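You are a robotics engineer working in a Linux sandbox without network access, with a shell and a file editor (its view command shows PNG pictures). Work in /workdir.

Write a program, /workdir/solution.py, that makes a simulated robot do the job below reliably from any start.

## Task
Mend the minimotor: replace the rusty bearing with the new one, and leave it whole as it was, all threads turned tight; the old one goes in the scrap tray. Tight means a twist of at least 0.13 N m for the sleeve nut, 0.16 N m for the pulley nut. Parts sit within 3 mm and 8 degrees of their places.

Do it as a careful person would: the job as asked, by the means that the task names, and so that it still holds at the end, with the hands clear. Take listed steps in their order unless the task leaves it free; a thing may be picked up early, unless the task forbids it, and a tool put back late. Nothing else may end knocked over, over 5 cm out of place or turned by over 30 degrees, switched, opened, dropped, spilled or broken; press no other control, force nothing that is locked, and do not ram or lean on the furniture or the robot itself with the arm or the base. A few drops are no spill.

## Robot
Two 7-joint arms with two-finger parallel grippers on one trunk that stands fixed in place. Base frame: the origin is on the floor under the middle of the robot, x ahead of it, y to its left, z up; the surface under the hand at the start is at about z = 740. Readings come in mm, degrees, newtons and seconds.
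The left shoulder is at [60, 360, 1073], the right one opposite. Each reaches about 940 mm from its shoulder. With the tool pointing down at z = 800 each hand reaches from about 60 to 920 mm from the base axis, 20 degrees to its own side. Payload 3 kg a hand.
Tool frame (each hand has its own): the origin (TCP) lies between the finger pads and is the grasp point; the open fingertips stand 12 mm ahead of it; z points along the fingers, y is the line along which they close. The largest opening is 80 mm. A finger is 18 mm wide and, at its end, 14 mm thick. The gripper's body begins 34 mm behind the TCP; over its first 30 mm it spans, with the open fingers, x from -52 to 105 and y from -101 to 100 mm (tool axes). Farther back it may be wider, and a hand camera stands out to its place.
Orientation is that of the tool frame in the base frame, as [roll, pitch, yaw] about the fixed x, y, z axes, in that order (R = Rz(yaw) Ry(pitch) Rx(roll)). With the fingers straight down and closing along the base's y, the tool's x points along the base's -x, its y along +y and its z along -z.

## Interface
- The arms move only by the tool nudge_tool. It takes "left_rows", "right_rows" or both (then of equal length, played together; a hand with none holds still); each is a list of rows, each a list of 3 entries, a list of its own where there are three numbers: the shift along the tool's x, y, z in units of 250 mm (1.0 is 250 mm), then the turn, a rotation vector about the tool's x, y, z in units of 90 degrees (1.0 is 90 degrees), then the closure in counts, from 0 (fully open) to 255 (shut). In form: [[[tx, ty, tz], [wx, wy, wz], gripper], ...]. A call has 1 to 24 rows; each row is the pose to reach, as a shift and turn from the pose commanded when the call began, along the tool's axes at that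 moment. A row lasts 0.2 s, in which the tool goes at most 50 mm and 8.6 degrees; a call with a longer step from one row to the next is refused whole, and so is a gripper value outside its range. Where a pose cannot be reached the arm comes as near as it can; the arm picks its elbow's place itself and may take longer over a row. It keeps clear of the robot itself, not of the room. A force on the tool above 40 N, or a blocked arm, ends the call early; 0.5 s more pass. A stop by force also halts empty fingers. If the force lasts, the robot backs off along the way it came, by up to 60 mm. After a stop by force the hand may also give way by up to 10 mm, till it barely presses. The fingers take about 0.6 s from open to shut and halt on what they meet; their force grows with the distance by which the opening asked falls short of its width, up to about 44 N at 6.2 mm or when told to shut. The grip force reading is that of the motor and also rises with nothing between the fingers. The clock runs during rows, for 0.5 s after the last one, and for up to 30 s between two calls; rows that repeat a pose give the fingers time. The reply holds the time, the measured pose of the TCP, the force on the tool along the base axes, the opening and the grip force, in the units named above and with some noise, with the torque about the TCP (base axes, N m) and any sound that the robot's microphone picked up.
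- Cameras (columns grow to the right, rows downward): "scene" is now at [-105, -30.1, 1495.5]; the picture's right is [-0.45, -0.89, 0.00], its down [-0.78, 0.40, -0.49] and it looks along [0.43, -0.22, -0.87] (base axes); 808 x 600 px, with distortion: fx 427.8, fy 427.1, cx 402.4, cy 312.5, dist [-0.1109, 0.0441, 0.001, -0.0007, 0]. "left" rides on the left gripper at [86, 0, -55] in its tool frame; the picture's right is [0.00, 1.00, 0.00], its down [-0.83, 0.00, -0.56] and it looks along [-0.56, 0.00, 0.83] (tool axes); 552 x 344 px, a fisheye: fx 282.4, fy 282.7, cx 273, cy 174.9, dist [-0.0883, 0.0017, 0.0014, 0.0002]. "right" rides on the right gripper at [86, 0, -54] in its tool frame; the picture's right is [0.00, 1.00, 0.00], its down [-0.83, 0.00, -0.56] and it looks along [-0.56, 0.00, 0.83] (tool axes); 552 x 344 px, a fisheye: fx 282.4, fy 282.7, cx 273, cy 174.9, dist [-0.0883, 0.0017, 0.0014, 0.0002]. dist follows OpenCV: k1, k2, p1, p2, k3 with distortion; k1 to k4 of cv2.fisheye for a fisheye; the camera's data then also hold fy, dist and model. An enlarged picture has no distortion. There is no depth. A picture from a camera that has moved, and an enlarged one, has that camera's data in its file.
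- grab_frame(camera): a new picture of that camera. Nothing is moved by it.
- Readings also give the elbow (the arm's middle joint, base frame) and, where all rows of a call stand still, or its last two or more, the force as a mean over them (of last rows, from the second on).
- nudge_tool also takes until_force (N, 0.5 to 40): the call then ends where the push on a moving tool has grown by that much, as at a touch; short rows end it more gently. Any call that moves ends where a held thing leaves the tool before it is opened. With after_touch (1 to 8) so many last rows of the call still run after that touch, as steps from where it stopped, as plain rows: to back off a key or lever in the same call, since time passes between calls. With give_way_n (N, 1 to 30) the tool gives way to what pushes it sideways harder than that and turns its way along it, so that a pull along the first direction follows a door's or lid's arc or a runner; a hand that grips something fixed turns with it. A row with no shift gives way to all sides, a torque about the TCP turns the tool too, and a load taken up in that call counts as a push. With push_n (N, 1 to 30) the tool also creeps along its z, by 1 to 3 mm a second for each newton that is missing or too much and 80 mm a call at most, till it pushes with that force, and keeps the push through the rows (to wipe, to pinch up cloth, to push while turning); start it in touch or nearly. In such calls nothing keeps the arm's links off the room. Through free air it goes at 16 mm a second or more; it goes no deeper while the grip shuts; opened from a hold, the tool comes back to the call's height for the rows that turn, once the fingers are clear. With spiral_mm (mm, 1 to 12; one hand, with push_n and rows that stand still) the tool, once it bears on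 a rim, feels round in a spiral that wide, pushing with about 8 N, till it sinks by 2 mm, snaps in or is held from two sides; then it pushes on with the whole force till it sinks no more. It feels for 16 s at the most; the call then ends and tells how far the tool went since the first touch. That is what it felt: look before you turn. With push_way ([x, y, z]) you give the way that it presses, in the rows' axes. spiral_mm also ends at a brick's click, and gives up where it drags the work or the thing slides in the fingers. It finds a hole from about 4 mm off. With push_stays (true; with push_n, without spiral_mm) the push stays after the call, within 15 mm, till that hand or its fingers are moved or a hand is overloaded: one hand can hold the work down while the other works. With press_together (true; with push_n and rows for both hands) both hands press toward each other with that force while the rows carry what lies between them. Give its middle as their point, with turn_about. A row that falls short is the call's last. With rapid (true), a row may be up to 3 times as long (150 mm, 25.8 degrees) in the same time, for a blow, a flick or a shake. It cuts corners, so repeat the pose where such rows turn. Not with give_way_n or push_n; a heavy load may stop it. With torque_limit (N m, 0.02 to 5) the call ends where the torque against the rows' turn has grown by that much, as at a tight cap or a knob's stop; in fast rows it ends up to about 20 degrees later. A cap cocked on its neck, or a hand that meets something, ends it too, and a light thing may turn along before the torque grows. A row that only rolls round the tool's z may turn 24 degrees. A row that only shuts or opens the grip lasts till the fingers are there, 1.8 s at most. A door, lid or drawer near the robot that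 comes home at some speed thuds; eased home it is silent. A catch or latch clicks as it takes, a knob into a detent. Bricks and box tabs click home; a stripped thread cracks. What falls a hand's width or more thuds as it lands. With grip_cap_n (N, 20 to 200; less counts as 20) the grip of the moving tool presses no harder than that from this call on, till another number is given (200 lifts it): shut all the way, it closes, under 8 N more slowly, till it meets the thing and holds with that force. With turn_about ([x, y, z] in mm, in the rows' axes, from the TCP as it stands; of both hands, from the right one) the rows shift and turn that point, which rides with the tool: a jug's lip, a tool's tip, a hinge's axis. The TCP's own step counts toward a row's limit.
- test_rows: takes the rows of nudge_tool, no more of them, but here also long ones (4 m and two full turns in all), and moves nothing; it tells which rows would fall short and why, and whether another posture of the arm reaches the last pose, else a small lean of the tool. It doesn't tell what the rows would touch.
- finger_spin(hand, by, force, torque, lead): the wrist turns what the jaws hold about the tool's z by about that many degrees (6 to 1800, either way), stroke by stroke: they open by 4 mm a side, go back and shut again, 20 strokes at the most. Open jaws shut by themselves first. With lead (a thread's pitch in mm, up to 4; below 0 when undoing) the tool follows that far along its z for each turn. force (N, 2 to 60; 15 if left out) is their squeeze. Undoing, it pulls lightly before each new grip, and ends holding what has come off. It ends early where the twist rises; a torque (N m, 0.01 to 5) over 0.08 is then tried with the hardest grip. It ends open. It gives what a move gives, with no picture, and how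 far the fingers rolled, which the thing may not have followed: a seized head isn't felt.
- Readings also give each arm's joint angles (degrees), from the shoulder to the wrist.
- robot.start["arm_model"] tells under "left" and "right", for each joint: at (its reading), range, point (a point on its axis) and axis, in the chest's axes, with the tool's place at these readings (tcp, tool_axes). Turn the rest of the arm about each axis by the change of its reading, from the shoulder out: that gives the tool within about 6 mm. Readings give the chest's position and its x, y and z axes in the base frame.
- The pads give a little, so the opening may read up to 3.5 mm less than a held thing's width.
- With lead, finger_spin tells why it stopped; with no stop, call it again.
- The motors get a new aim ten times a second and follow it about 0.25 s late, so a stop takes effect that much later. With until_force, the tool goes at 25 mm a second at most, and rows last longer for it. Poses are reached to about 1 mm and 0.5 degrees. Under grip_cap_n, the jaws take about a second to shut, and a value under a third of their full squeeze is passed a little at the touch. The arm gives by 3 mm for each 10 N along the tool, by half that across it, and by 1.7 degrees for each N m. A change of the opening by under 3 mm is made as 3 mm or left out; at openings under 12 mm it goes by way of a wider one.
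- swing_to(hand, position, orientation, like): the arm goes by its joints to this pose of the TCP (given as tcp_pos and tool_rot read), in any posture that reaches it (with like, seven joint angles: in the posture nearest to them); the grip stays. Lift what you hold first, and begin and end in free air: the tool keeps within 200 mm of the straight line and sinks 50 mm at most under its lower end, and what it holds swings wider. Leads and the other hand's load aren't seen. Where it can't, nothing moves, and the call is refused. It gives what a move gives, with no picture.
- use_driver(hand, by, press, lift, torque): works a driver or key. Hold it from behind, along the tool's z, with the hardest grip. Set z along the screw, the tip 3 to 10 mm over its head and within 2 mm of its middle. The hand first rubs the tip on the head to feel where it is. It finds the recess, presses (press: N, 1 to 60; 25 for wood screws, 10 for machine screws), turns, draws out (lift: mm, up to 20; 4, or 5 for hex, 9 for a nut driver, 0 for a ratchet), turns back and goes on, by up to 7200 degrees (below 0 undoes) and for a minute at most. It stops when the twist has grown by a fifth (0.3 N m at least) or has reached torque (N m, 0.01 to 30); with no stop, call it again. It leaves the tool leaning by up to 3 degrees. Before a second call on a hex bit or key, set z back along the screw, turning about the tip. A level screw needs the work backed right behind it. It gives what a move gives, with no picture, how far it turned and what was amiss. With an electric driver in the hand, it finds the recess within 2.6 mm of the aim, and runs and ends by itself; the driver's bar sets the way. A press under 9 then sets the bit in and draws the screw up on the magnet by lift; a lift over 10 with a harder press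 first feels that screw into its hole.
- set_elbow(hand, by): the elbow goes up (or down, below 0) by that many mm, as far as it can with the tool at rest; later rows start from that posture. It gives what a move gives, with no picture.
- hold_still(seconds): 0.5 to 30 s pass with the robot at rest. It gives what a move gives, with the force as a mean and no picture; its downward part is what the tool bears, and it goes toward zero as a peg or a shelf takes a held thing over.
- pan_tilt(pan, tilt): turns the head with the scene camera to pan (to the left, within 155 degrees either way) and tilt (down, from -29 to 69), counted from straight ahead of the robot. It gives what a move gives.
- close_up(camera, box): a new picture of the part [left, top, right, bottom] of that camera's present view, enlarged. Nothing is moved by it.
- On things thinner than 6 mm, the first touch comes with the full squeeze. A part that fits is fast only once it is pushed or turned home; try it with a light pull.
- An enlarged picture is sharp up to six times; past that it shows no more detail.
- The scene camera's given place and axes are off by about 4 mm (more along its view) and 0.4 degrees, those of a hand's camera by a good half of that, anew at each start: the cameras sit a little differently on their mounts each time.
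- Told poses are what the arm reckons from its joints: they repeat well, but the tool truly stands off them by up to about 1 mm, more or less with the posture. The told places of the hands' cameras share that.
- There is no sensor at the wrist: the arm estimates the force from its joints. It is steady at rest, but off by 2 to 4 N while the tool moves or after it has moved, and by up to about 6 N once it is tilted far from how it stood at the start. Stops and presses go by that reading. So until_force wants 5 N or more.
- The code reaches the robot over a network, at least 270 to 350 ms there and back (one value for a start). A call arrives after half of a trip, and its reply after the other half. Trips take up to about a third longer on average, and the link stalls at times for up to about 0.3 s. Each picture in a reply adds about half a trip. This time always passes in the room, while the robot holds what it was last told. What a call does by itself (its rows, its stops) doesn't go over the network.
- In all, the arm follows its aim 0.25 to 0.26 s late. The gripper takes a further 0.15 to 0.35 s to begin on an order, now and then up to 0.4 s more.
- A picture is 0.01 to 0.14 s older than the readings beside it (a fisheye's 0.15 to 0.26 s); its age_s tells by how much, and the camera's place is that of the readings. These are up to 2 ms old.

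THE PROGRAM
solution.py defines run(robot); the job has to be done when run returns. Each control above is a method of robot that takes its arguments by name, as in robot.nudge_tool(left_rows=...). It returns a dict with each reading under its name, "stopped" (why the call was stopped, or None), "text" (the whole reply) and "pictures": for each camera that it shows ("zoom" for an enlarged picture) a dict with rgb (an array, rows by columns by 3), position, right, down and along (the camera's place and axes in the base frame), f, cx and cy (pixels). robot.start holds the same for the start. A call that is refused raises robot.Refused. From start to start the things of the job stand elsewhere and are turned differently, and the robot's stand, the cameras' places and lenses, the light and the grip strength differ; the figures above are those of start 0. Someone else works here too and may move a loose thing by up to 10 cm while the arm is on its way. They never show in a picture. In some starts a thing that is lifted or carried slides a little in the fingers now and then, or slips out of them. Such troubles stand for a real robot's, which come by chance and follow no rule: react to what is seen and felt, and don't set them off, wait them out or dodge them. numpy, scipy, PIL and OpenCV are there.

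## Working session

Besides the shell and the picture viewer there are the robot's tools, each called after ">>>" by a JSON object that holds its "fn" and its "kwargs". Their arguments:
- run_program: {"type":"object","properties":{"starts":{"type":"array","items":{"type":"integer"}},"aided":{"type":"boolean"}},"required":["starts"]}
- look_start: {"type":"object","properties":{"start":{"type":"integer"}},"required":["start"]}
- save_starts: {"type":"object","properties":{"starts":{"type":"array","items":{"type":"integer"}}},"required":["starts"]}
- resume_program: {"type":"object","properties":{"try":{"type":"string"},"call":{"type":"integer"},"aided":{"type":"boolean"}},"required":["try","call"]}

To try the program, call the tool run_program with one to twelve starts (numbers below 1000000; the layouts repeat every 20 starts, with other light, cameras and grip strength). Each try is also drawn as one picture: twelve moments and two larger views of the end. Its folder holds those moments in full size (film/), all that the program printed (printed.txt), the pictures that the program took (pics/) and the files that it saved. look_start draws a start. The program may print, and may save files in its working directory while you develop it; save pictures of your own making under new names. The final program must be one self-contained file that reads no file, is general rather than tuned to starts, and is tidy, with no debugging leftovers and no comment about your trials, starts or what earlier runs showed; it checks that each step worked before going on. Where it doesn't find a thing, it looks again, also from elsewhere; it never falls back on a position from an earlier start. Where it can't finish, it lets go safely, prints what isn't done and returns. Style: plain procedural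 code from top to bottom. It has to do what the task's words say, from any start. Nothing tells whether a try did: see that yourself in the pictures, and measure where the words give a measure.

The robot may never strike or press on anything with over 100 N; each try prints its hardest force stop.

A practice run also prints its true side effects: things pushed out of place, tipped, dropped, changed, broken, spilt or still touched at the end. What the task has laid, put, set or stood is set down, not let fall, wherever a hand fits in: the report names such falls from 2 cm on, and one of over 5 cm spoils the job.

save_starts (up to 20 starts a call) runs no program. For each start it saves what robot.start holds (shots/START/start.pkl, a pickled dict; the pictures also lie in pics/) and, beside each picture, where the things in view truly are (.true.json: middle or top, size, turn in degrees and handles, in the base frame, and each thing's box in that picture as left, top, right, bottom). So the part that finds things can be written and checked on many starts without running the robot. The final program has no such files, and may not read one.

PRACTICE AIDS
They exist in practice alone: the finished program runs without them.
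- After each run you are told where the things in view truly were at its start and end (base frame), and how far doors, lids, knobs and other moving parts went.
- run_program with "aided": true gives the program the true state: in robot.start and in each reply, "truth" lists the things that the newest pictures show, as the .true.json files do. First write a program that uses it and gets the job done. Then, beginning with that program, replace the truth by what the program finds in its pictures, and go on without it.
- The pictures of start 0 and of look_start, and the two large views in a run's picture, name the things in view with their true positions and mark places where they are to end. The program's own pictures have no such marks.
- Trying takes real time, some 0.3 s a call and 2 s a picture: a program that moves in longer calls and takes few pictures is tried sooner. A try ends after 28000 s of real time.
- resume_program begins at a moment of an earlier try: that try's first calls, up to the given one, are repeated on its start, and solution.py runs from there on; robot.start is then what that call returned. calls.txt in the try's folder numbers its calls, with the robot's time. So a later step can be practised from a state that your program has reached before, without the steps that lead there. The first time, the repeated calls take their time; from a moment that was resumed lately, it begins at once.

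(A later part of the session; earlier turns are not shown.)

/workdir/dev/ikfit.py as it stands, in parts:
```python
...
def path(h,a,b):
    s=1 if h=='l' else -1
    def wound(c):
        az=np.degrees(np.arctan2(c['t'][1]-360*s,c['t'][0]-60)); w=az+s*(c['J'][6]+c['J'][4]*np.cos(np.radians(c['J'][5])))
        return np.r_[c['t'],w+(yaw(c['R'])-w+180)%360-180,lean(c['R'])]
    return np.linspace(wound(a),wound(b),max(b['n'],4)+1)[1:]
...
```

>>> {"fn": "run_program", "kwargs": {"starts": [309,310,311,312,313,314,315,316,317,318,319,320]}}

```text
start 309: the program ran to its end; ended at 1292 s after 623 calls; force stops 0; side effects: none; picture: runs/048_start309/film.png
truly, at the start (base frame, mm): end shield middle [505.0, 195.0, 871.0], turned -90.0 degrees; drive pulley middle [505.0, 195.0, 911.0], turned -90.0 degrees; new bearing middle [411.0, 71.0, 763.0], turned 95.0 degrees; sleeve nut middle [505.0, 240.0, 885.0], turned -90.0 degrees; sleeve nut middle [505.0, 150.0, 885.0], turned -90.0 degrees; pulley nut middle [505.0, 195.0, 931.0], turned -90.0 degrees; rebuild scrap top [500.0, -60.0, 761.0], turned -90.0 degrees; scrap tray middle [500.0, -60.0, 768.0], turned -90.0 degrees; minimotor body middle [517.0, 195.0, 846.0], turned -90.0 degrees
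truly, at the end (base frame, mm): end shield middle [504.0, 194.0, 871.0], turned -90.0 degrees; shaft collar middle [504.0, 195.0, 893.0], turned -93.0 degrees; drive pulley middle [504.0, 195.0, 911.0], turned -90.0 degrees; new bearing middle [504.0, 195.0, 871.0], turned 95.0 degrees; sleeve nut middle [504.0, 240.0, 885.0], turned 8.0 degrees; sleeve nut middle [504.0, 150.0, 885.0], turned -65.0 degrees; pulley nut middle [504.0, 195.0, 931.0], turned 158.0 degrees; rusty bearing middle [494.0, -63.0, 767.0], turned -106.0 degrees; rebuild scrap top [500.0, -60.0, 761.0], turned -90.0 degrees; crumpled work shirt middle [729.0, 682.0, 786.0], its own corners (two of the hem, then the upper outer ends) [[686.0, 583.0, 742.0], [705.0, 615.0, 741.0], [769.0, 585.0, 771.0], [755.0, 586.0, 744.0]], the middle of its top edge [750.0, 740.0, 819.0], 13% lying open; shop towel middle [746.0, -333.0, 756.0], its own corners [[772.0, -354.0, 741.0], [806.0, -266.0, 772.0], [766.0, -225.0, 741.0], [647.0, -439.0, 741.0]], 27% lying open; scrap tray middle [500.0, -60.0, 768.0], turned -90.0 degrees
the fingers missed the right sleeve nut; trying again
The minimotor has its new bearing and is whole again.

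start 310: the program ran to its end; ended at 1249 s after 572 calls; force stops 0; side effects: none; picture: runs/048_start310/film.png
truly, at the start (base frame, mm): end shield middle [455.0, 195.0, 871.0], turned -90.0 degrees; drive pulley middle [455.0, 195.0, 911.0], turned -90.0 degrees; new bearing middle [473.0, 41.0, 763.0], turned 45.0 degrees; sleeve nut middle [455.0, 240.0, 885.0], turned -90.0 degrees; sleeve nut middle [455.0, 150.0, 885.0], turned -90.0 degrees; pulley nut middle [455.0, 195.0, 931.0], turned -90.0 degrees; rebuild scrap top [450.0, -60.0, 761.0], turned -90.0 degrees; scrap tray middle [450.0, -60.0, 768.0], turned -90.0 degrees
truly, at the end (base frame, mm): end shield middle [456.0, 195.0, 871.0], turned -89.0 degrees; shaft collar middle [456.0, 195.0, 893.0], turned -88.0 degrees; drive pulley middle [456.0, 195.0, 911.0], turned -89.0 degrees; new bearing middle [456.0, 195.0, 871.0], turned 30.0 degrees; sleeve nut middle [456.0, 240.0, 885.0], turned -13.0 degrees; sleeve nut middle [456.0, 150.0, 885.0], turned 0.0 degrees; pulley nut middle [456.0, 195.0, 931.0], turned 134.0 degrees; rusty bearing middle [453.0, -60.0, 767.0], turned 60.0 degrees; rebuild scrap top [451.0, -60.0, 761.0], turned -90.0 degrees; crumpled work shirt middle [678.0, 682.0, 786.0], its own corners (two of the hem, then the upper outer ends) [[636.0, 584.0, 742.0], [654.0, 615.0, 741.0], [718.0, 585.0, 771.0], [704.0, 586.0, 744.0]], the middle of its top edge [700.0, 740.0, 819.0], 13% lying open; shop towel middle [696.0, -332.0, 756.0], its own corners [[722.0, -354.0, 741.0], [756.0, -265.0, 772.0], [716.0, -225.0, 741.0], [597.0, -439.0, 741.0]], 27% lying open; scrap tray middle [451.0, -60.0, 768.0], turned -90.0 degrees
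The minimotor has its new bearing and is whole again.

start 311: the program ran to its end; ended at 1163 s after 518 calls; force stops 0; side effects: none; picture: runs/048_start311/film.png
truly, at the start (base frame, mm): end shield middle [455.0, 95.0, 871.0], turned -90.0 degrees; drive pulley middle [455.0, 95.0, 911.0], turned -90.0 degrees; new bearing middle [490.0, -10.0, 763.0], turned -172.0 degrees; sleeve nut middle [455.0, 140.0, 885.0], turned -90.0 degrees; sleeve nut middle [455.0, 50.0, 885.0], turned -90.0 degrees; pulley nut middle [455.0, 95.0, 931.0], turned -90.0 degrees; rebuild scrap top [404.0, -118.0, 761.0], turned 121.0 degrees; minimotor leaflet middle [722.0, -2.0, 873.0], turned -90.0 degrees; minimotor body middle [467.0, 95.0, 846.0], turned -90.0 degrees; scrap tray middle [404.0, -118.0, 768.0], turned 121.0 degrees; bearing kit board middle [445.0, 95.0, 763.0], turned -90.0 degrees
truly, at the end (base frame, mm): end shield middle [455.0, 94.0, 871.0], turned -89.0 degrees; shaft collar middle [455.0, 94.0, 893.0], turned -78.0 degrees; drive pulley middle [455.0, 94.0, 911.0], turned -90.0 degrees; sleeve nut middle [455.0, 139.0, 885.0], turned 7.0 degrees; sleeve nut middle [455.0, 49.0, 885.0], turned -2.0 degrees; pulley nut middle [455.0, 94.0, 931.0], turned 134.0 degrees; rusty bearing middle [403.0, -120.0, 767.0], turned -90.0 degrees; rebuild scrap top [404.0, -118.0, 761.0], turned 121.0 degrees; crumpled work shirt middle [678.0, 582.0, 786.0], its own corners (two of the hem, then the upper outer ends) [[636.0, 484.0, 742.0], [654.0, 515.0, 741.0], [718.0, 485.0, 771.0], [704.0, 486.0, 744.0]], the middle of its top edge [700.0, 640.0, 819.0], 13% lying open; shop towel middle [696.0, -432.0, 756.0], its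 own corners [[722.0, -454.0, 741.0], [756.0, -365.0, 772.0], [716.0, -325.0, 741.0], [597.0, -539.0, 741.0]], 27% lying open
The minimotor has its new bearing and is whole again.

start 312: the program ran to its end; ended at 1180 s after 529 calls; force stops 0; side effects: none; picture: runs/048_start312/film.png
truly, at the start (base frame, mm): end shield middle [455.0, 45.0, 871.0], turned -90.0 degrees; drive pulley middle [455.0, 45.0, 911.0], turned -90.0 degrees; new bearing middle [501.0, -59.0, 763.0], turned -12.0 degrees; sleeve nut middle [455.0, 90.0, 885.0], turned -90.0 degrees; sleeve nut middle [455.0, 0.0, 885.0], turned -90.0 degrees; pulley nut middle [455.0, 45.0, 931.0], turned -90.0 degrees; rebuild scrap top [450.0, -210.0, 761.0], turned -90.0 degrees; crumpled work shirt middle [679.0, 532.0, 786.0], its own corners (two of the hem, then the upper outer ends) [[636.0, 434.0, 742.0], [654.0, 465.0, 741.0], [718.0, 435.0, 771.0], [704.0, 436.0, 744.0]], the middle of its top edge [700.0, 590.0, 819.0], 13% lying open
truly, at the end (base frame, mm): end shield middle [454.0, 46.0, 871.0], turned -89.0 degrees; shaft collar middle [455.0, 46.0, 893.0], turned -78.0 degrees; drive pulley middle [454.0, 46.0, 911.0], turned -89.0 degrees; new bearing middle [455.0, 46.0, 871.0], turned -10.0 degrees; sleeve nut middle [454.0, 91.0, 885.0], turned 6.0 degrees; sleeve nut middle [455.0, 1.0, 885.0], turned -12.0 degrees; pulley nut middle [455.0, 46.0, 931.0], turned 141.0 degrees; rusty bearing middle [454.0, -213.0, 767.0], turned -120.0 degrees; rebuild scrap top [450.0, -210.0, 761.0], turned -90.0 degrees; crumpled work shirt middle [679.0, 532.0, 786.0], its own corners (two of the hem, then the upper outer ends) [[636.0, 434.0, 742.0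], [654.0, 465.0, 741.0], [718.0, 435.0, 771.0], [704.0, 436.0, 744.0]], the middle of its top edge [700.0, 590.0, 819.0], 13% lying open; shop towel middle [696.0, -482.0, 756.0], its own corners [[722.0, -504.0, 741.0], [756.0, -415.0, 772.0], [716.0, -375.0, 741.0], [597.0, -589.0, 741.0]], 27% lying open; scrap tray middle [450.0, -210.0, 768.0], turned -90.0 degrees
The minimotor has its new bearing and is whole again.

start 313: the program ran to its end; ended at 1313 s after 630 calls; force stops 0; side effects: none; picture: runs/048_start313/film.png
truly, at the start (base frame, mm): end shield middle [455.0, 195.0, 871.0], turned -90.0 degrees; drive pulley middle [455.0, 195.0, 911.0], turned -90.0 degrees; new bearing middle [528.0, 94.0, 763.0], turned -155.0 degrees; sleeve nut middle [455.0, 240.0, 885.0], turned -90.0 degrees; sleeve nut middle [455.0, 150.0, 885.0], turned -90.0 degrees; pulley nut middle [455.0, 195.0, 931.0], turned -90.0 degrees; rebuild scrap top [450.0, -60.0, 761.0], turned -90.0 degrees; scrap tray middle [450.0, -60.0, 768.0], turned -90.0 degrees; minimotor body middle [467.0, 195.0, 846.0], turned -90.0 degrees; minimotor leaflet middle [751.0, 8.0, 873.0], turned -97.0 degrees; bearing kit board middle [445.0, 195.0, 763.0], turned -90.0 degrees
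truly, at the end (base frame, mm): end shield middle [455.0, 194.0, 871.0], turned -89.0 degrees; shaft collar middle [455.0, 194.0, 893.0], turned -109.0 degrees; drive pulley middle [455.0, 194.0, 911.0], turned -89.0 degrees; new bearing middle [455.0, 194.0, 871.0], turned 56.0 degrees; sleeve nut middle [454.0, 239.0, 885.0], turned -2.0 degrees; sleeve nut middle [455.0, 149.0, 885.0], turned 7.0 degrees; pulley nut middle [455.0, 194.0, 931.0], turned -105.0 degrees; rusty bearing middle [452.0, -60.0, 767.0], turned 60.0 degrees; rebuild scrap top [450.0, -60.0, 761.0], turned -90.0 degrees; crumpled work shirt middle [679.0, 682.0, 786.0], its own corners (two of the hem, then the upper outer ends) [[636.0, 583.0, 742.0], [655.0, 615.0, 741.0], [719.0, 585.0, 771.0], [705.0, 586.0, 744.0]], the middle of its top edge [700.0, 740.0, 819.0], 13% lying open; shop towel middle [696.0, -333.0, 756.0], its own corners [[722.0, -354.0, 741.0], [756.0, -266.0, 772.0], [716.0, -225.0, 741.0], [597.0, -439.0, 741.0]], 27% lying open; scrap tray middle [450.0, -60.0, 768.0], turned -90.0 degrees
the collar slipped out; trying again
the pulley slipped out; trying again
the pulley nut slipped out; trying again
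The minimotor has its new bearing and is whole again.

start 314: the program ran to its end; ended at 1243 s after 613 calls; force stops 0; side effects: none; picture: runs/048_start314/film.png
truly, at the start (base frame, mm): end shield middle [455.0, 95.0, 871.0], turned -90.0 degrees; drive pulley middle [455.0, 95.0, 911.0], turned -90.0 degrees; new bearing middle [332.0, 28.0, 763.0], turned -91.0 degrees; sleeve nut middle [455.0, 140.0, 885.0], turned -90.0 degrees; sleeve nut middle [455.0, 50.0, 885.0], turned -90.0 degrees; pulley nut middle [455.0, 95.0, 931.0], turned -90.0 degrees; rebuild scrap top [370.0, -131.0, 761.0], turned 23.0 degrees; minimotor body middle [467.0, 95.0, 846.0], turned -90.0 degrees; scrap tray middle [370.0, -131.0, 768.0], turned 23.0 degrees; minimotor leaflet middle [735.0, -85.0, 873.0], turned -90.0 degrees; bearing kit board middle [445.0, 95.0, 763.0], turned -90.0 degrees
truly, at the end (base frame, mm): end shield middle [456.0, 95.0, 871.0], turned -90.0 degrees; shaft collar middle [456.0, 95.0, 893.0], turned -106.0 degrees; drive pulley middle [456.0, 95.0, 911.0], turned -90.0 degrees; new bearing middle [456.0, 95.0, 871.0], turned 61.0 degrees; sleeve nut middle [456.0, 140.0, 885.0], turned 7.0 degrees; sleeve nut middle [456.0, 50.0, 885.0], turned -16.0 degrees; pulley nut middle [456.0, 95.0, 931.0], turned 134.0 degrees; rusty bearing middle [370.0, -129.0, 767.0], turned 0.0 degrees; rebuild scrap top [371.0, -131.0, 761.0], turned 23.0 degrees; crumpled work shirt middle [679.0, 582.0, 786.0], its own corners (two of the hem, then the upper outer ends) [[636.0, 483.0, 742.0], [655.0, 515.0, 741.0], [719.0, 485.0, 771.0], [705.0, 486.0, 744.0]], the middle of its top edge [700.0, 640.0, 819.0], 13%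 lying open; shop towel middle [696.0, -433.0, 756.0], its own corners [[722.0, -454.0, 741.0], [756.0, -366.0, 772.0], [716.0, -325.0, 741.0], [597.0, -539.0, 741.0]], 27% lying open
the collar slipped out; trying again
the pulley nut slipped out; trying again
The minimotor has its new bearing and is whole again.

start 315: the program ran to its end; ended at 1234 s after 550 calls; force stops 0; side effects: none; picture: runs/048_start315/film.png
truly, at the start (base frame, mm): end shield middle [455.0, 45.0, 871.0], turned -90.0 degrees; drive pulley middle [455.0, 45.0, 911.0], turned -90.0 degrees; new bearing middle [441.0, -111.0, 763.0], turned 141.0 degrees; sleeve nut middle [455.0, 90.0, 885.0], turned -90.0 degrees; sleeve nut middle [455.0, 0.0, 885.0], turned -90.0 degrees; pulley nut middle [455.0, 45.0, 931.0], turned -90.0 degrees; rebuild scrap top [450.0, -210.0, 761.0], turned -90.0 degrees; minimotor leaflet middle [730.0, -145.0, 873.0], turned -85.0 degrees; scrap tray middle [450.0, -210.0, 768.0], turned -90.0 degrees; minimotor body middle [467.0, 45.0, 846.0], turned -90.0 degrees; shop towel middle [696.0, -483.0, 756.0], its own corners [[722.0, -504.0, 741.0], [756.0, -416.0, 772.0], [716.0, -375.0, 741.0], [597.0, -589.0, 741.0]], 27% lying open
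truly, at the end (base frame, mm): end shield middle [456.0, 47.0, 871.0], turned -90.0 degrees; shaft collar middle [456.0, 46.0, 893.0], turned -94.0 degrees; drive pulley middle [456.0, 46.0, 911.0], turned -91.0 degrees; new bearing middle [456.0, 46.0, 871.0], turned 140.0 degrees; sleeve nut middle [456.0, 91.0, 885.0], turned 4.0 degrees; sleeve nut middle [455.0, 1.0, 885.0], turned 5.0 degrees; pulley nut middle [456.0, 46.0, 931.0], turned 136.0 degrees; rusty bearing middle [449.0, -209.0, 767.0], turned -124.0 degrees; rebuild scrap top [450.0, -210.0, 761.0], turned -90.0 degrees; crumpled work shirt middle [679.0, 532.0, 786.0], its own corners (two of the hem, then the upper outer ends) [[636.0, 433.0, 742.0], [655.0, 465.0, 741.0], [719.0, 435.0, 771.0], [705.0, 436.0, 744.0]], the middle of its top edge [700.0, 590.0, 819.0], 13% lying open; shop towel middle [696.0, -483.0, 756.0], its own corners [[722.0, -504.0, 741.0], [756.0, -416.0, 772.0], [716.0, -375.0, 741.0], [597.0, -589.0, 741.0]], 27% lying open; scrap tray middle [450.0, -210.0, 768.0], turned -90.0 degrees; minimotor leaflet middle [730.0, -145.0, 873.0], turned -85.0 degrees
The minimotor has its new bearing and is whole again.

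start 316: the program ran to its end; ended at 1136 s after 529 calls; force stops 0; side effects: none; picture: runs/048_start316/film.png
truly, at the start (base frame, mm): end shield middle [455.0, 95.0, 871.0], turned -90.0 degrees; drive pulley middle [455.0, 95.0, 911.0], turned -90.0 degrees; new bearing middle [469.0, -20.0, 763.0], turned -136.0 degrees; sleeve nut middle [455.0, 140.0, 885.0], turned -90.0 degrees; sleeve nut middle [455.0, 50.0, 885.0], turned -90.0 degrees; pulley nut middle [455.0, 95.0, 931.0], turned -90.0 degrees; rebuild scrap top [450.0, -160.0, 761.0], turned -90.0 degrees; minimotor leaflet middle [717.0, -24.0, 873.0], turned -87.0 degrees; minimotor body middle [467.0, 95.0, 846.0], turned -90.0 degrees; scrap tray middle [450.0, -160.0, 768.0], turned -90.0 degrees
truly, at the end (base frame, mm): end shield middle [456.0, 96.0, 871.0], turned -91.0 degrees; shaft collar middle [456.0, 95.0, 893.0], turned -90.0 degrees; drive pulley middle [456.0, 96.0, 911.0], turned -91.0 degrees; sleeve nut middle [456.0, 140.0, 885.0], turned -5.0 degrees; sleeve nut middle [455.0, 50.0, 885.0], turned 1.0 degrees; pulley nut middle [456.0, 95.0, 931.0], turned 135.0 degrees; rusty bearing middle [452.0, -160.0, 767.0], turned 60.0 degrees; rebuild scrap top [450.0, -160.0, 761.0], turned -90.0 degrees; crumpled work shirt middle [679.0, 582.0, 786.0], its own corners (two of the hem, then the upper outer ends) [[636.0, 483.0, 742.0], [655.0, 515.0, 741.0], [719.0, 485.0, 771.0], [705.0, 486.0, 744.0]], the middle of its top edge [700.0, 640.0, 819.0], 13% lying open; shop towel middle [696.0, -433.0, 756.0], its own corners [[722.0, -454.0, 741.0], [756.0, -366.0, 772.0], [716.0, -325.0, 741.0], [597.0, -539.0, 741.0]], 27% lying open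; scrap tray middle [450.0, -160.0, 768.0], turned -90.0 degrees
The minimotor has its new bearing and is whole again.

start 317: the program ran to its end; ended at 1285 s after 600 calls; force stops 0; side effects: none; picture: runs/048_start317/film.png
truly, at the start (base frame, mm): end shield middle [455.0, 95.0, 871.0], turned -90.0 degrees; drive pulley middle [455.0, 95.0, 911.0], turned -90.0 degrees; new bearing middle [364.0, -48.0, 763.0], turned -64.0 degrees; sleeve nut middle [455.0, 140.0, 885.0], turned -90.0 degrees; sleeve nut middle [455.0, 50.0, 885.0], turned -90.0 degrees; pulley nut middle [455.0, 95.0, 931.0], turned -90.0 degrees; rebuild scrap top [450.0, -160.0, 761.0], turned -90.0 degrees; minimotor body middle [467.0, 95.0, 846.0], turned -90.0 degrees; minimotor leaflet middle [745.0, -42.0, 873.0], turned -84.0 degrees; scrap tray middle [450.0, -160.0, 768.0], turned -90.0 degrees
truly, at the end (base frame, mm): end shield middle [455.0, 94.0, 871.0], turned -89.0 degrees; shaft collar middle [456.0, 94.0, 893.0], turned -89.0 degrees; drive pulley middle [456.0, 94.0, 911.0], turned -89.0 degrees; new bearing middle [456.0, 94.0, 871.0], turned 88.0 degrees; sleeve nut middle [455.0, 139.0, 885.0], turned -3.0 degrees; sleeve nut middle [457.0, 49.0, 885.0], turned -5.0 degrees; pulley nut middle [456.0, 94.0, 931.0], turned 166.0 degrees; rusty bearing middle [450.0, -160.0, 767.0], turned -105.0 degrees; rebuild scrap top [451.0, -160.0, 761.0], turned -90.0 degrees; crumpled work shirt middle [678.0, 582.0, 786.0], its own corners (two of the hem, then the upper outer ends) [[636.0, 484.0, 742.0], [654.0, 515.0, 741.0], [718.0, 485.0, 771.0], [704.0, 486.0, 744.0]], the middle of its top edge [700.0, 640.0, 819.0], 13%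 lying open; shop towel middle [696.0, -432.0, 756.0], its own corners [[722.0, -454.0, 741.0], [756.0, -365.0, 772.0], [716.0, -325.0, 741.0], [597.0, -539.0, 741.0]], 27% lying open; scrap tray middle [451.0, -160.0, 768.0], turned -90.0 degrees
the pulley nut slipped out; trying again
the pulley nut slipped out; trying again
The minimotor has its new bearing and is whole again.

start 318: the program ran to its end; ended at 1271 s after 602 calls; force stops 0; side effects: none; picture: runs/048_start318/film.png
truly, at the start (base frame, mm): end shield middle [505.0, -5.0, 871.0], turned -90.0 degrees; drive pulley middle [505.0, -5.0, 911.0], turned -90.0 degrees; new bearing middle [504.0, -167.0, 763.0], turned -168.0 degrees; sleeve nut middle [505.0, 40.0, 885.0], turned -90.0 degrees; sleeve nut middle [505.0, -50.0, 885.0], turned -90.0 degrees; pulley nut middle [505.0, -5.0, 931.0], turned -90.0 degrees; rebuild scrap top [500.0, -260.0, 761.0], turned -90.0 degrees; scrap tray middle [500.0, -260.0, 768.0], turned -90.0 degrees; minimotor leaflet middle [777.0, -141.0, 873.0], turned -83.0 degrees
truly, at the end (base frame, mm): end shield middle [504.0, -6.0, 871.0], turned -89.0 degrees; shaft collar middle [505.0, -6.0, 893.0], turned -90.0 degrees; drive pulley middle [504.0, -6.0, 911.0], turned -90.0 degrees; new bearing middle [505.0, -6.0, 871.0], turned -163.0 degrees; sleeve nut middle [504.0, 39.0, 885.0], turned 79.0 degrees; sleeve nut middle [505.0, -51.0, 885.0], turned -25.0 degrees; pulley nut middle [505.0, -6.0, 931.0], turned 110.0 degrees; rusty bearing middle [498.0, -259.0, 767.0], turned -120.0 degrees; rebuild scrap top [500.0, -260.0, 761.0], turned -90.0 degrees; crumpled work shirt middle [729.0, 482.0, 786.0],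 its own corners (two of the hem, then the upper outer ends) [[686.0, 383.0, 742.0], [705.0, 415.0, 741.0], [769.0, 385.0, 771.0], [755.0, 386.0, 744.0]], the middle of its top edge [750.0, 540.0, 819.0], 13% lying open; shop towel middle [746.0, -533.0, 756.0], its own corners [[772.0, -554.0, 741.0], [806.0, -466.0, 772.0], [766.0, -425.0, 741.0], [647.0, -639.0, 741.0]], 27% lying open; scrap tray middle [500.0, -260.0, 768.0], turned -90.0 degrees
the left sleeve nut slipped out; trying again
The minimotor has its new bearing and is whole again.

start 319: the program ran to its end; ended at 1392 s after 736 calls; force stops 0; side effects: none; picture: runs/048_start319/film.png
truly, at the start (base frame, mm): end shield middle [455.0, -5.0, 871.0], turned -90.0 degrees; drive pulley middle [455.0, -5.0, 911.0], turned -90.0 degrees; new bearing middle [335.0, -192.0, 763.0], turned 120.0 degrees; sleeve nut middle [455.0, 40.0, 885.0], turned -90.0 degrees; sleeve nut middle [455.0, -50.0, 885.0], turned -90.0 degrees; pulley nut middle [455.0, -5.0, 931.0], turned -90.0 degrees; rebuild scrap top [476.0, -144.0, 761.0], turned -179.0 degrees; minimotor leaflet middle [703.0, -164.0, 873.0], turned -91.0 degrees; minimotor body middle [467.0, -5.0, 846.0], turned -90.0 degrees; scrap tray middle [476.0, -144.0, 768.0], turned -179.0 degrees
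truly, at the end (base frame, mm): end shield middle [454.0, -6.0, 871.0], turned -91.0 degrees; shaft collar middle [454.0, -5.0, 893.0], turned -91.0 degrees; drive pulley middle [454.0, -5.0, 911.0], turned -91.0 degrees; new bearing middle [454.0, -5.0, 871.0], turned 119.0 degrees; sleeve nut middle [454.0, 40.0, 885.0], turned 6.0 degrees; sleeve nut middle [454.0, -50.0, 885.0], turned -179.0 degrees; pulley nut middle [454.0, -5.0, 931.0], turned 153.0 degrees; rusty bearing middle [472.0, -138.0, 767.0], turned -45.0 degrees; rebuild scrap top [476.0, -144.0, 761.0], turned -179.0 degrees; crumpled work shirt middle [679.0, 482.0, 786.0], its own corners (two of the hem, then the upper outer ends) [[636.0, 383.0, 742.0], [655.0, 415.0, 741.0], [719.0, 385.0, 771.0], [705.0, 386.0, 744.0]], the middle of its top edge [700.0, 540.0, 819.0], 13% lying open; shop towel middle [696.0, -533.0, 756.0], its own corners [[722.0, -554.0, 741.0], [756.0, -466.0, 772.0], [716.0, -425.0, 741.0], [597.0, -639.0, 741.0]], 27% lying open
The minimotor has its new bearing and is whole again.

start 320: the program ran to its end; ended at 1372 s after 659 calls; force stops 0; side effects: none; picture: runs/048_start320/film.png
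truly, at the start (base frame, mm): end shield middle [455.0, -5.0, 871.0], turned -90.0 degrees; drive pulley middle [455.0, -5.0, 911.0], turned -90.0 degrees; new bearing middle [338.0, -190.0, 763.0], turned 171.0 degrees; sleeve nut middle [455.0, 40.0, 885.0], turned -90.0 degrees; sleeve nut middle [455.0, -50.0, 885.0], turned -90.0 degrees; pulley nut middle [455.0, -5.0, 931.0], turned -90.0 degrees; rebuild scrap top [450.0, -260.0, 761.0], turned -90.0 degrees; scrap tray middle [450.0, -260.0, 768.0], turned -90.0 degrees; minimotor leaflet middle [742.0, -201.0, 873.0], turned -96.0 degrees; minimotor body middle [467.0, -5.0, 846.0], turned -90.0 degrees
truly, at the end (base frame, mm): end shield middle [457.0, -5.0, 871.0], turned -89.0 degrees; shaft collar middle [456.0, -5.0, 893.0], turned -72.0 degrees; drive pulley middle [456.0, -5.0, 911.0], turned -89.0 degrees; new bearing middle [456.0, -5.0, 871.0], turned -173.0 degrees; sleeve nut middle [456.0, 40.0, 885.0], turned -3.0 degrees; sleeve nut middle [457.0, -50.0, 885.0], turned 95.0 degrees; pulley nut middle [456.0, -5.0, 931.0], turned 135.0 degrees; rusty bearing middle [446.0, -254.0, 767.0], turned -121.0 degrees; rebuild scrap top [451.0, -260.0, 761.0], turned -90.0 degrees; crumpled work shirt middle [679.0, 482.0, 786.0], its own corners (two of the hem, then the upper outer ends) [[636.0, 383.0, 742.0], [655.0, 415.0, 741.0], [719.0, 385.0, 771.0], [705.0, 386.0, 744.0]], the middle of its top edge [700.0, 540.0, 819.0], 13% lying open; shop towel middle [696.0, -533.0, 756.0], its own corners [[722.0, -554.0, 741.0], [756.0, -466.0, 772.0], [716.0, -425.0, 741.0], [597.0, -639.0, 741.0]], 27% lying open; scrap tray middle [451.0, -260.0, 768.0], turned -90.0 degrees; minimotor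 leaflet middle [742.0, -201.0, 873.0], turned -96.0 degrees
the pulley slipped out; trying again
the right sleeve nut slipped out; trying again
the collar slipped out; trying again
The minimotor has its new bearing and is whole again.
```

```bash
cd /workdir && cmp solution.py runs/048_start311/solution.py && echo "same file as ran" && python3 - <<'E'
import cv2,numpy as np,glob,os
rows=[]
for s in ['048_start311','048_start316','047_start304']:
    fs=sorted(glob.glob(f'runs/{s}/pics/*_zoom.png'))
    n=len(fs); sel=fs[int(n*0.50):int(n*0.50)+16]
    ims=[]
    for f in sel:
        im=cv2.resize(cv2.imread(f),(190,150)); cv2.putText(im,s[-3:]+':'+os.path.basename(f)[:3],(3,14),0,0.45,(0,255,255),1); ims.append(im)
    rows+= [np.hstack(ims[:8]),np.hstack(ims[8:])]
cv2.imwrite('view/a.png',np.vstack(rows))
E
```

```text
same file as ran
```

View /workdir/view/a.png

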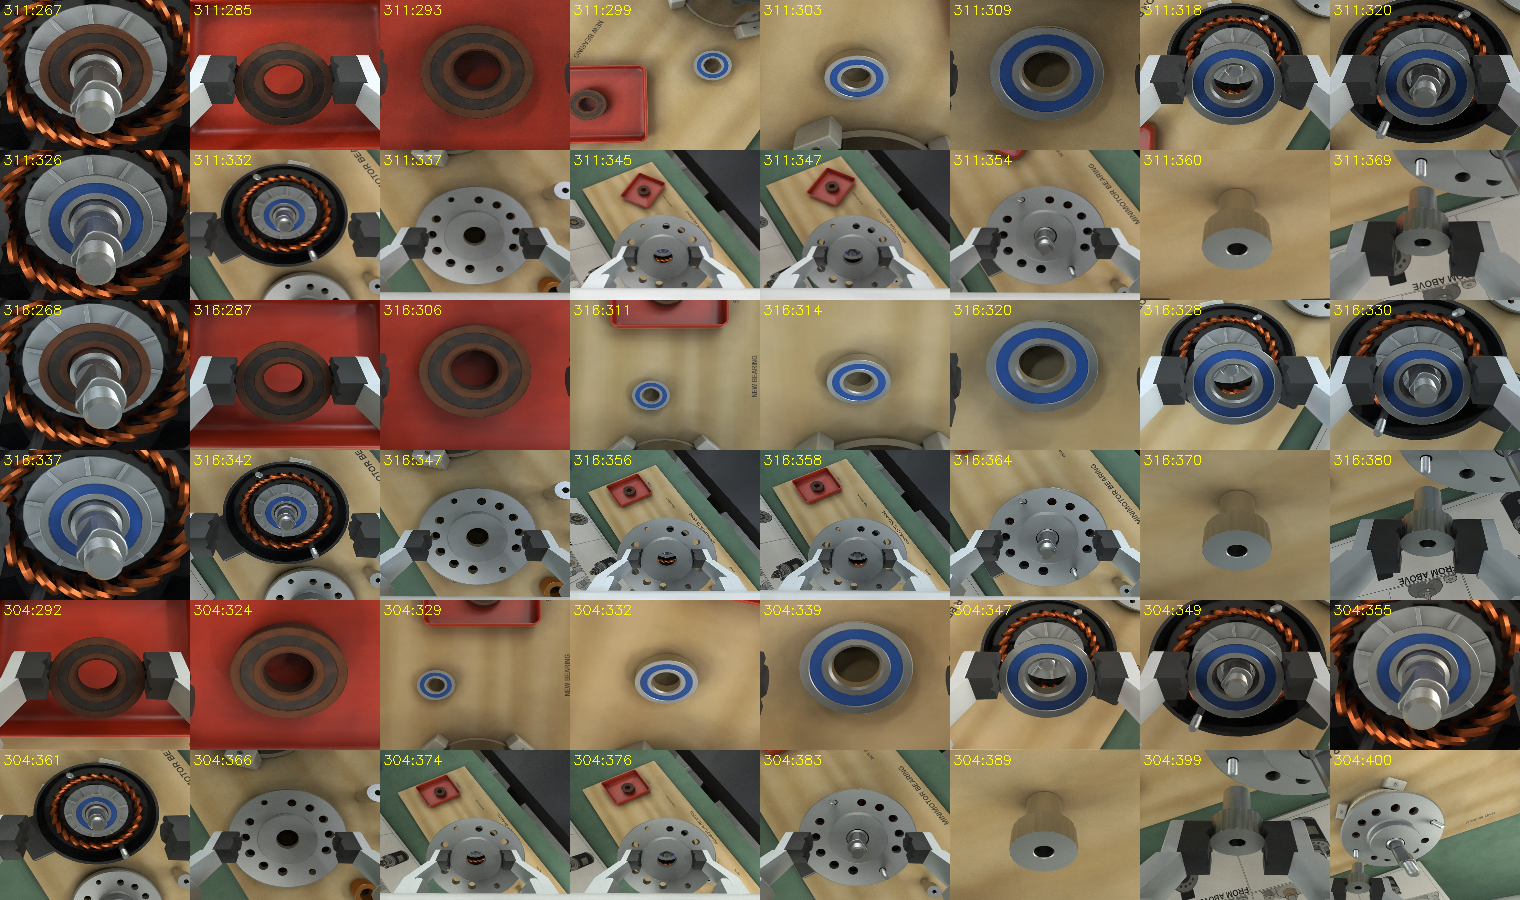

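View /workdir/runs/048_start319/film.png

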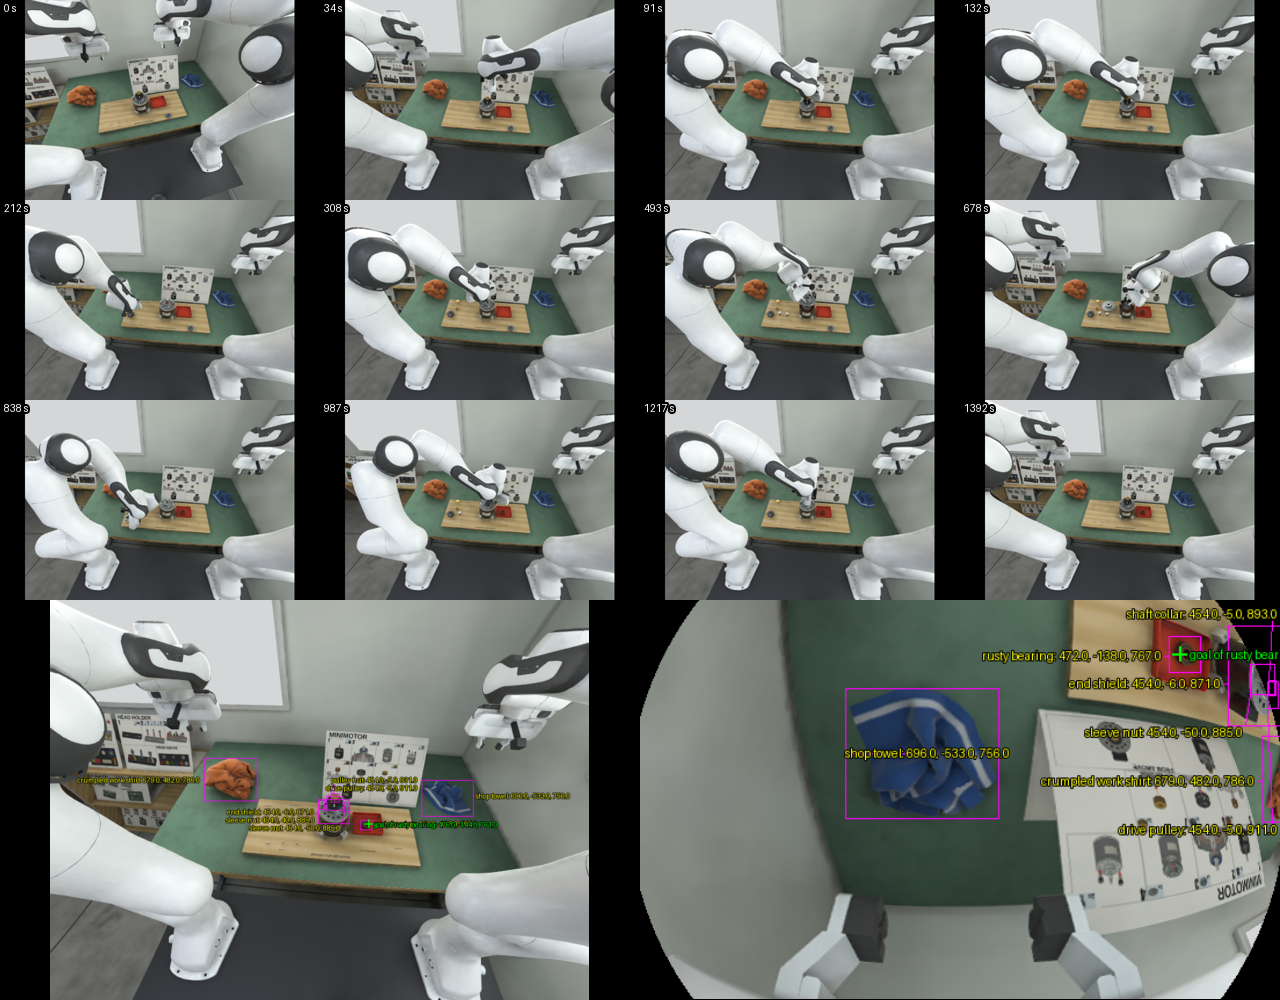

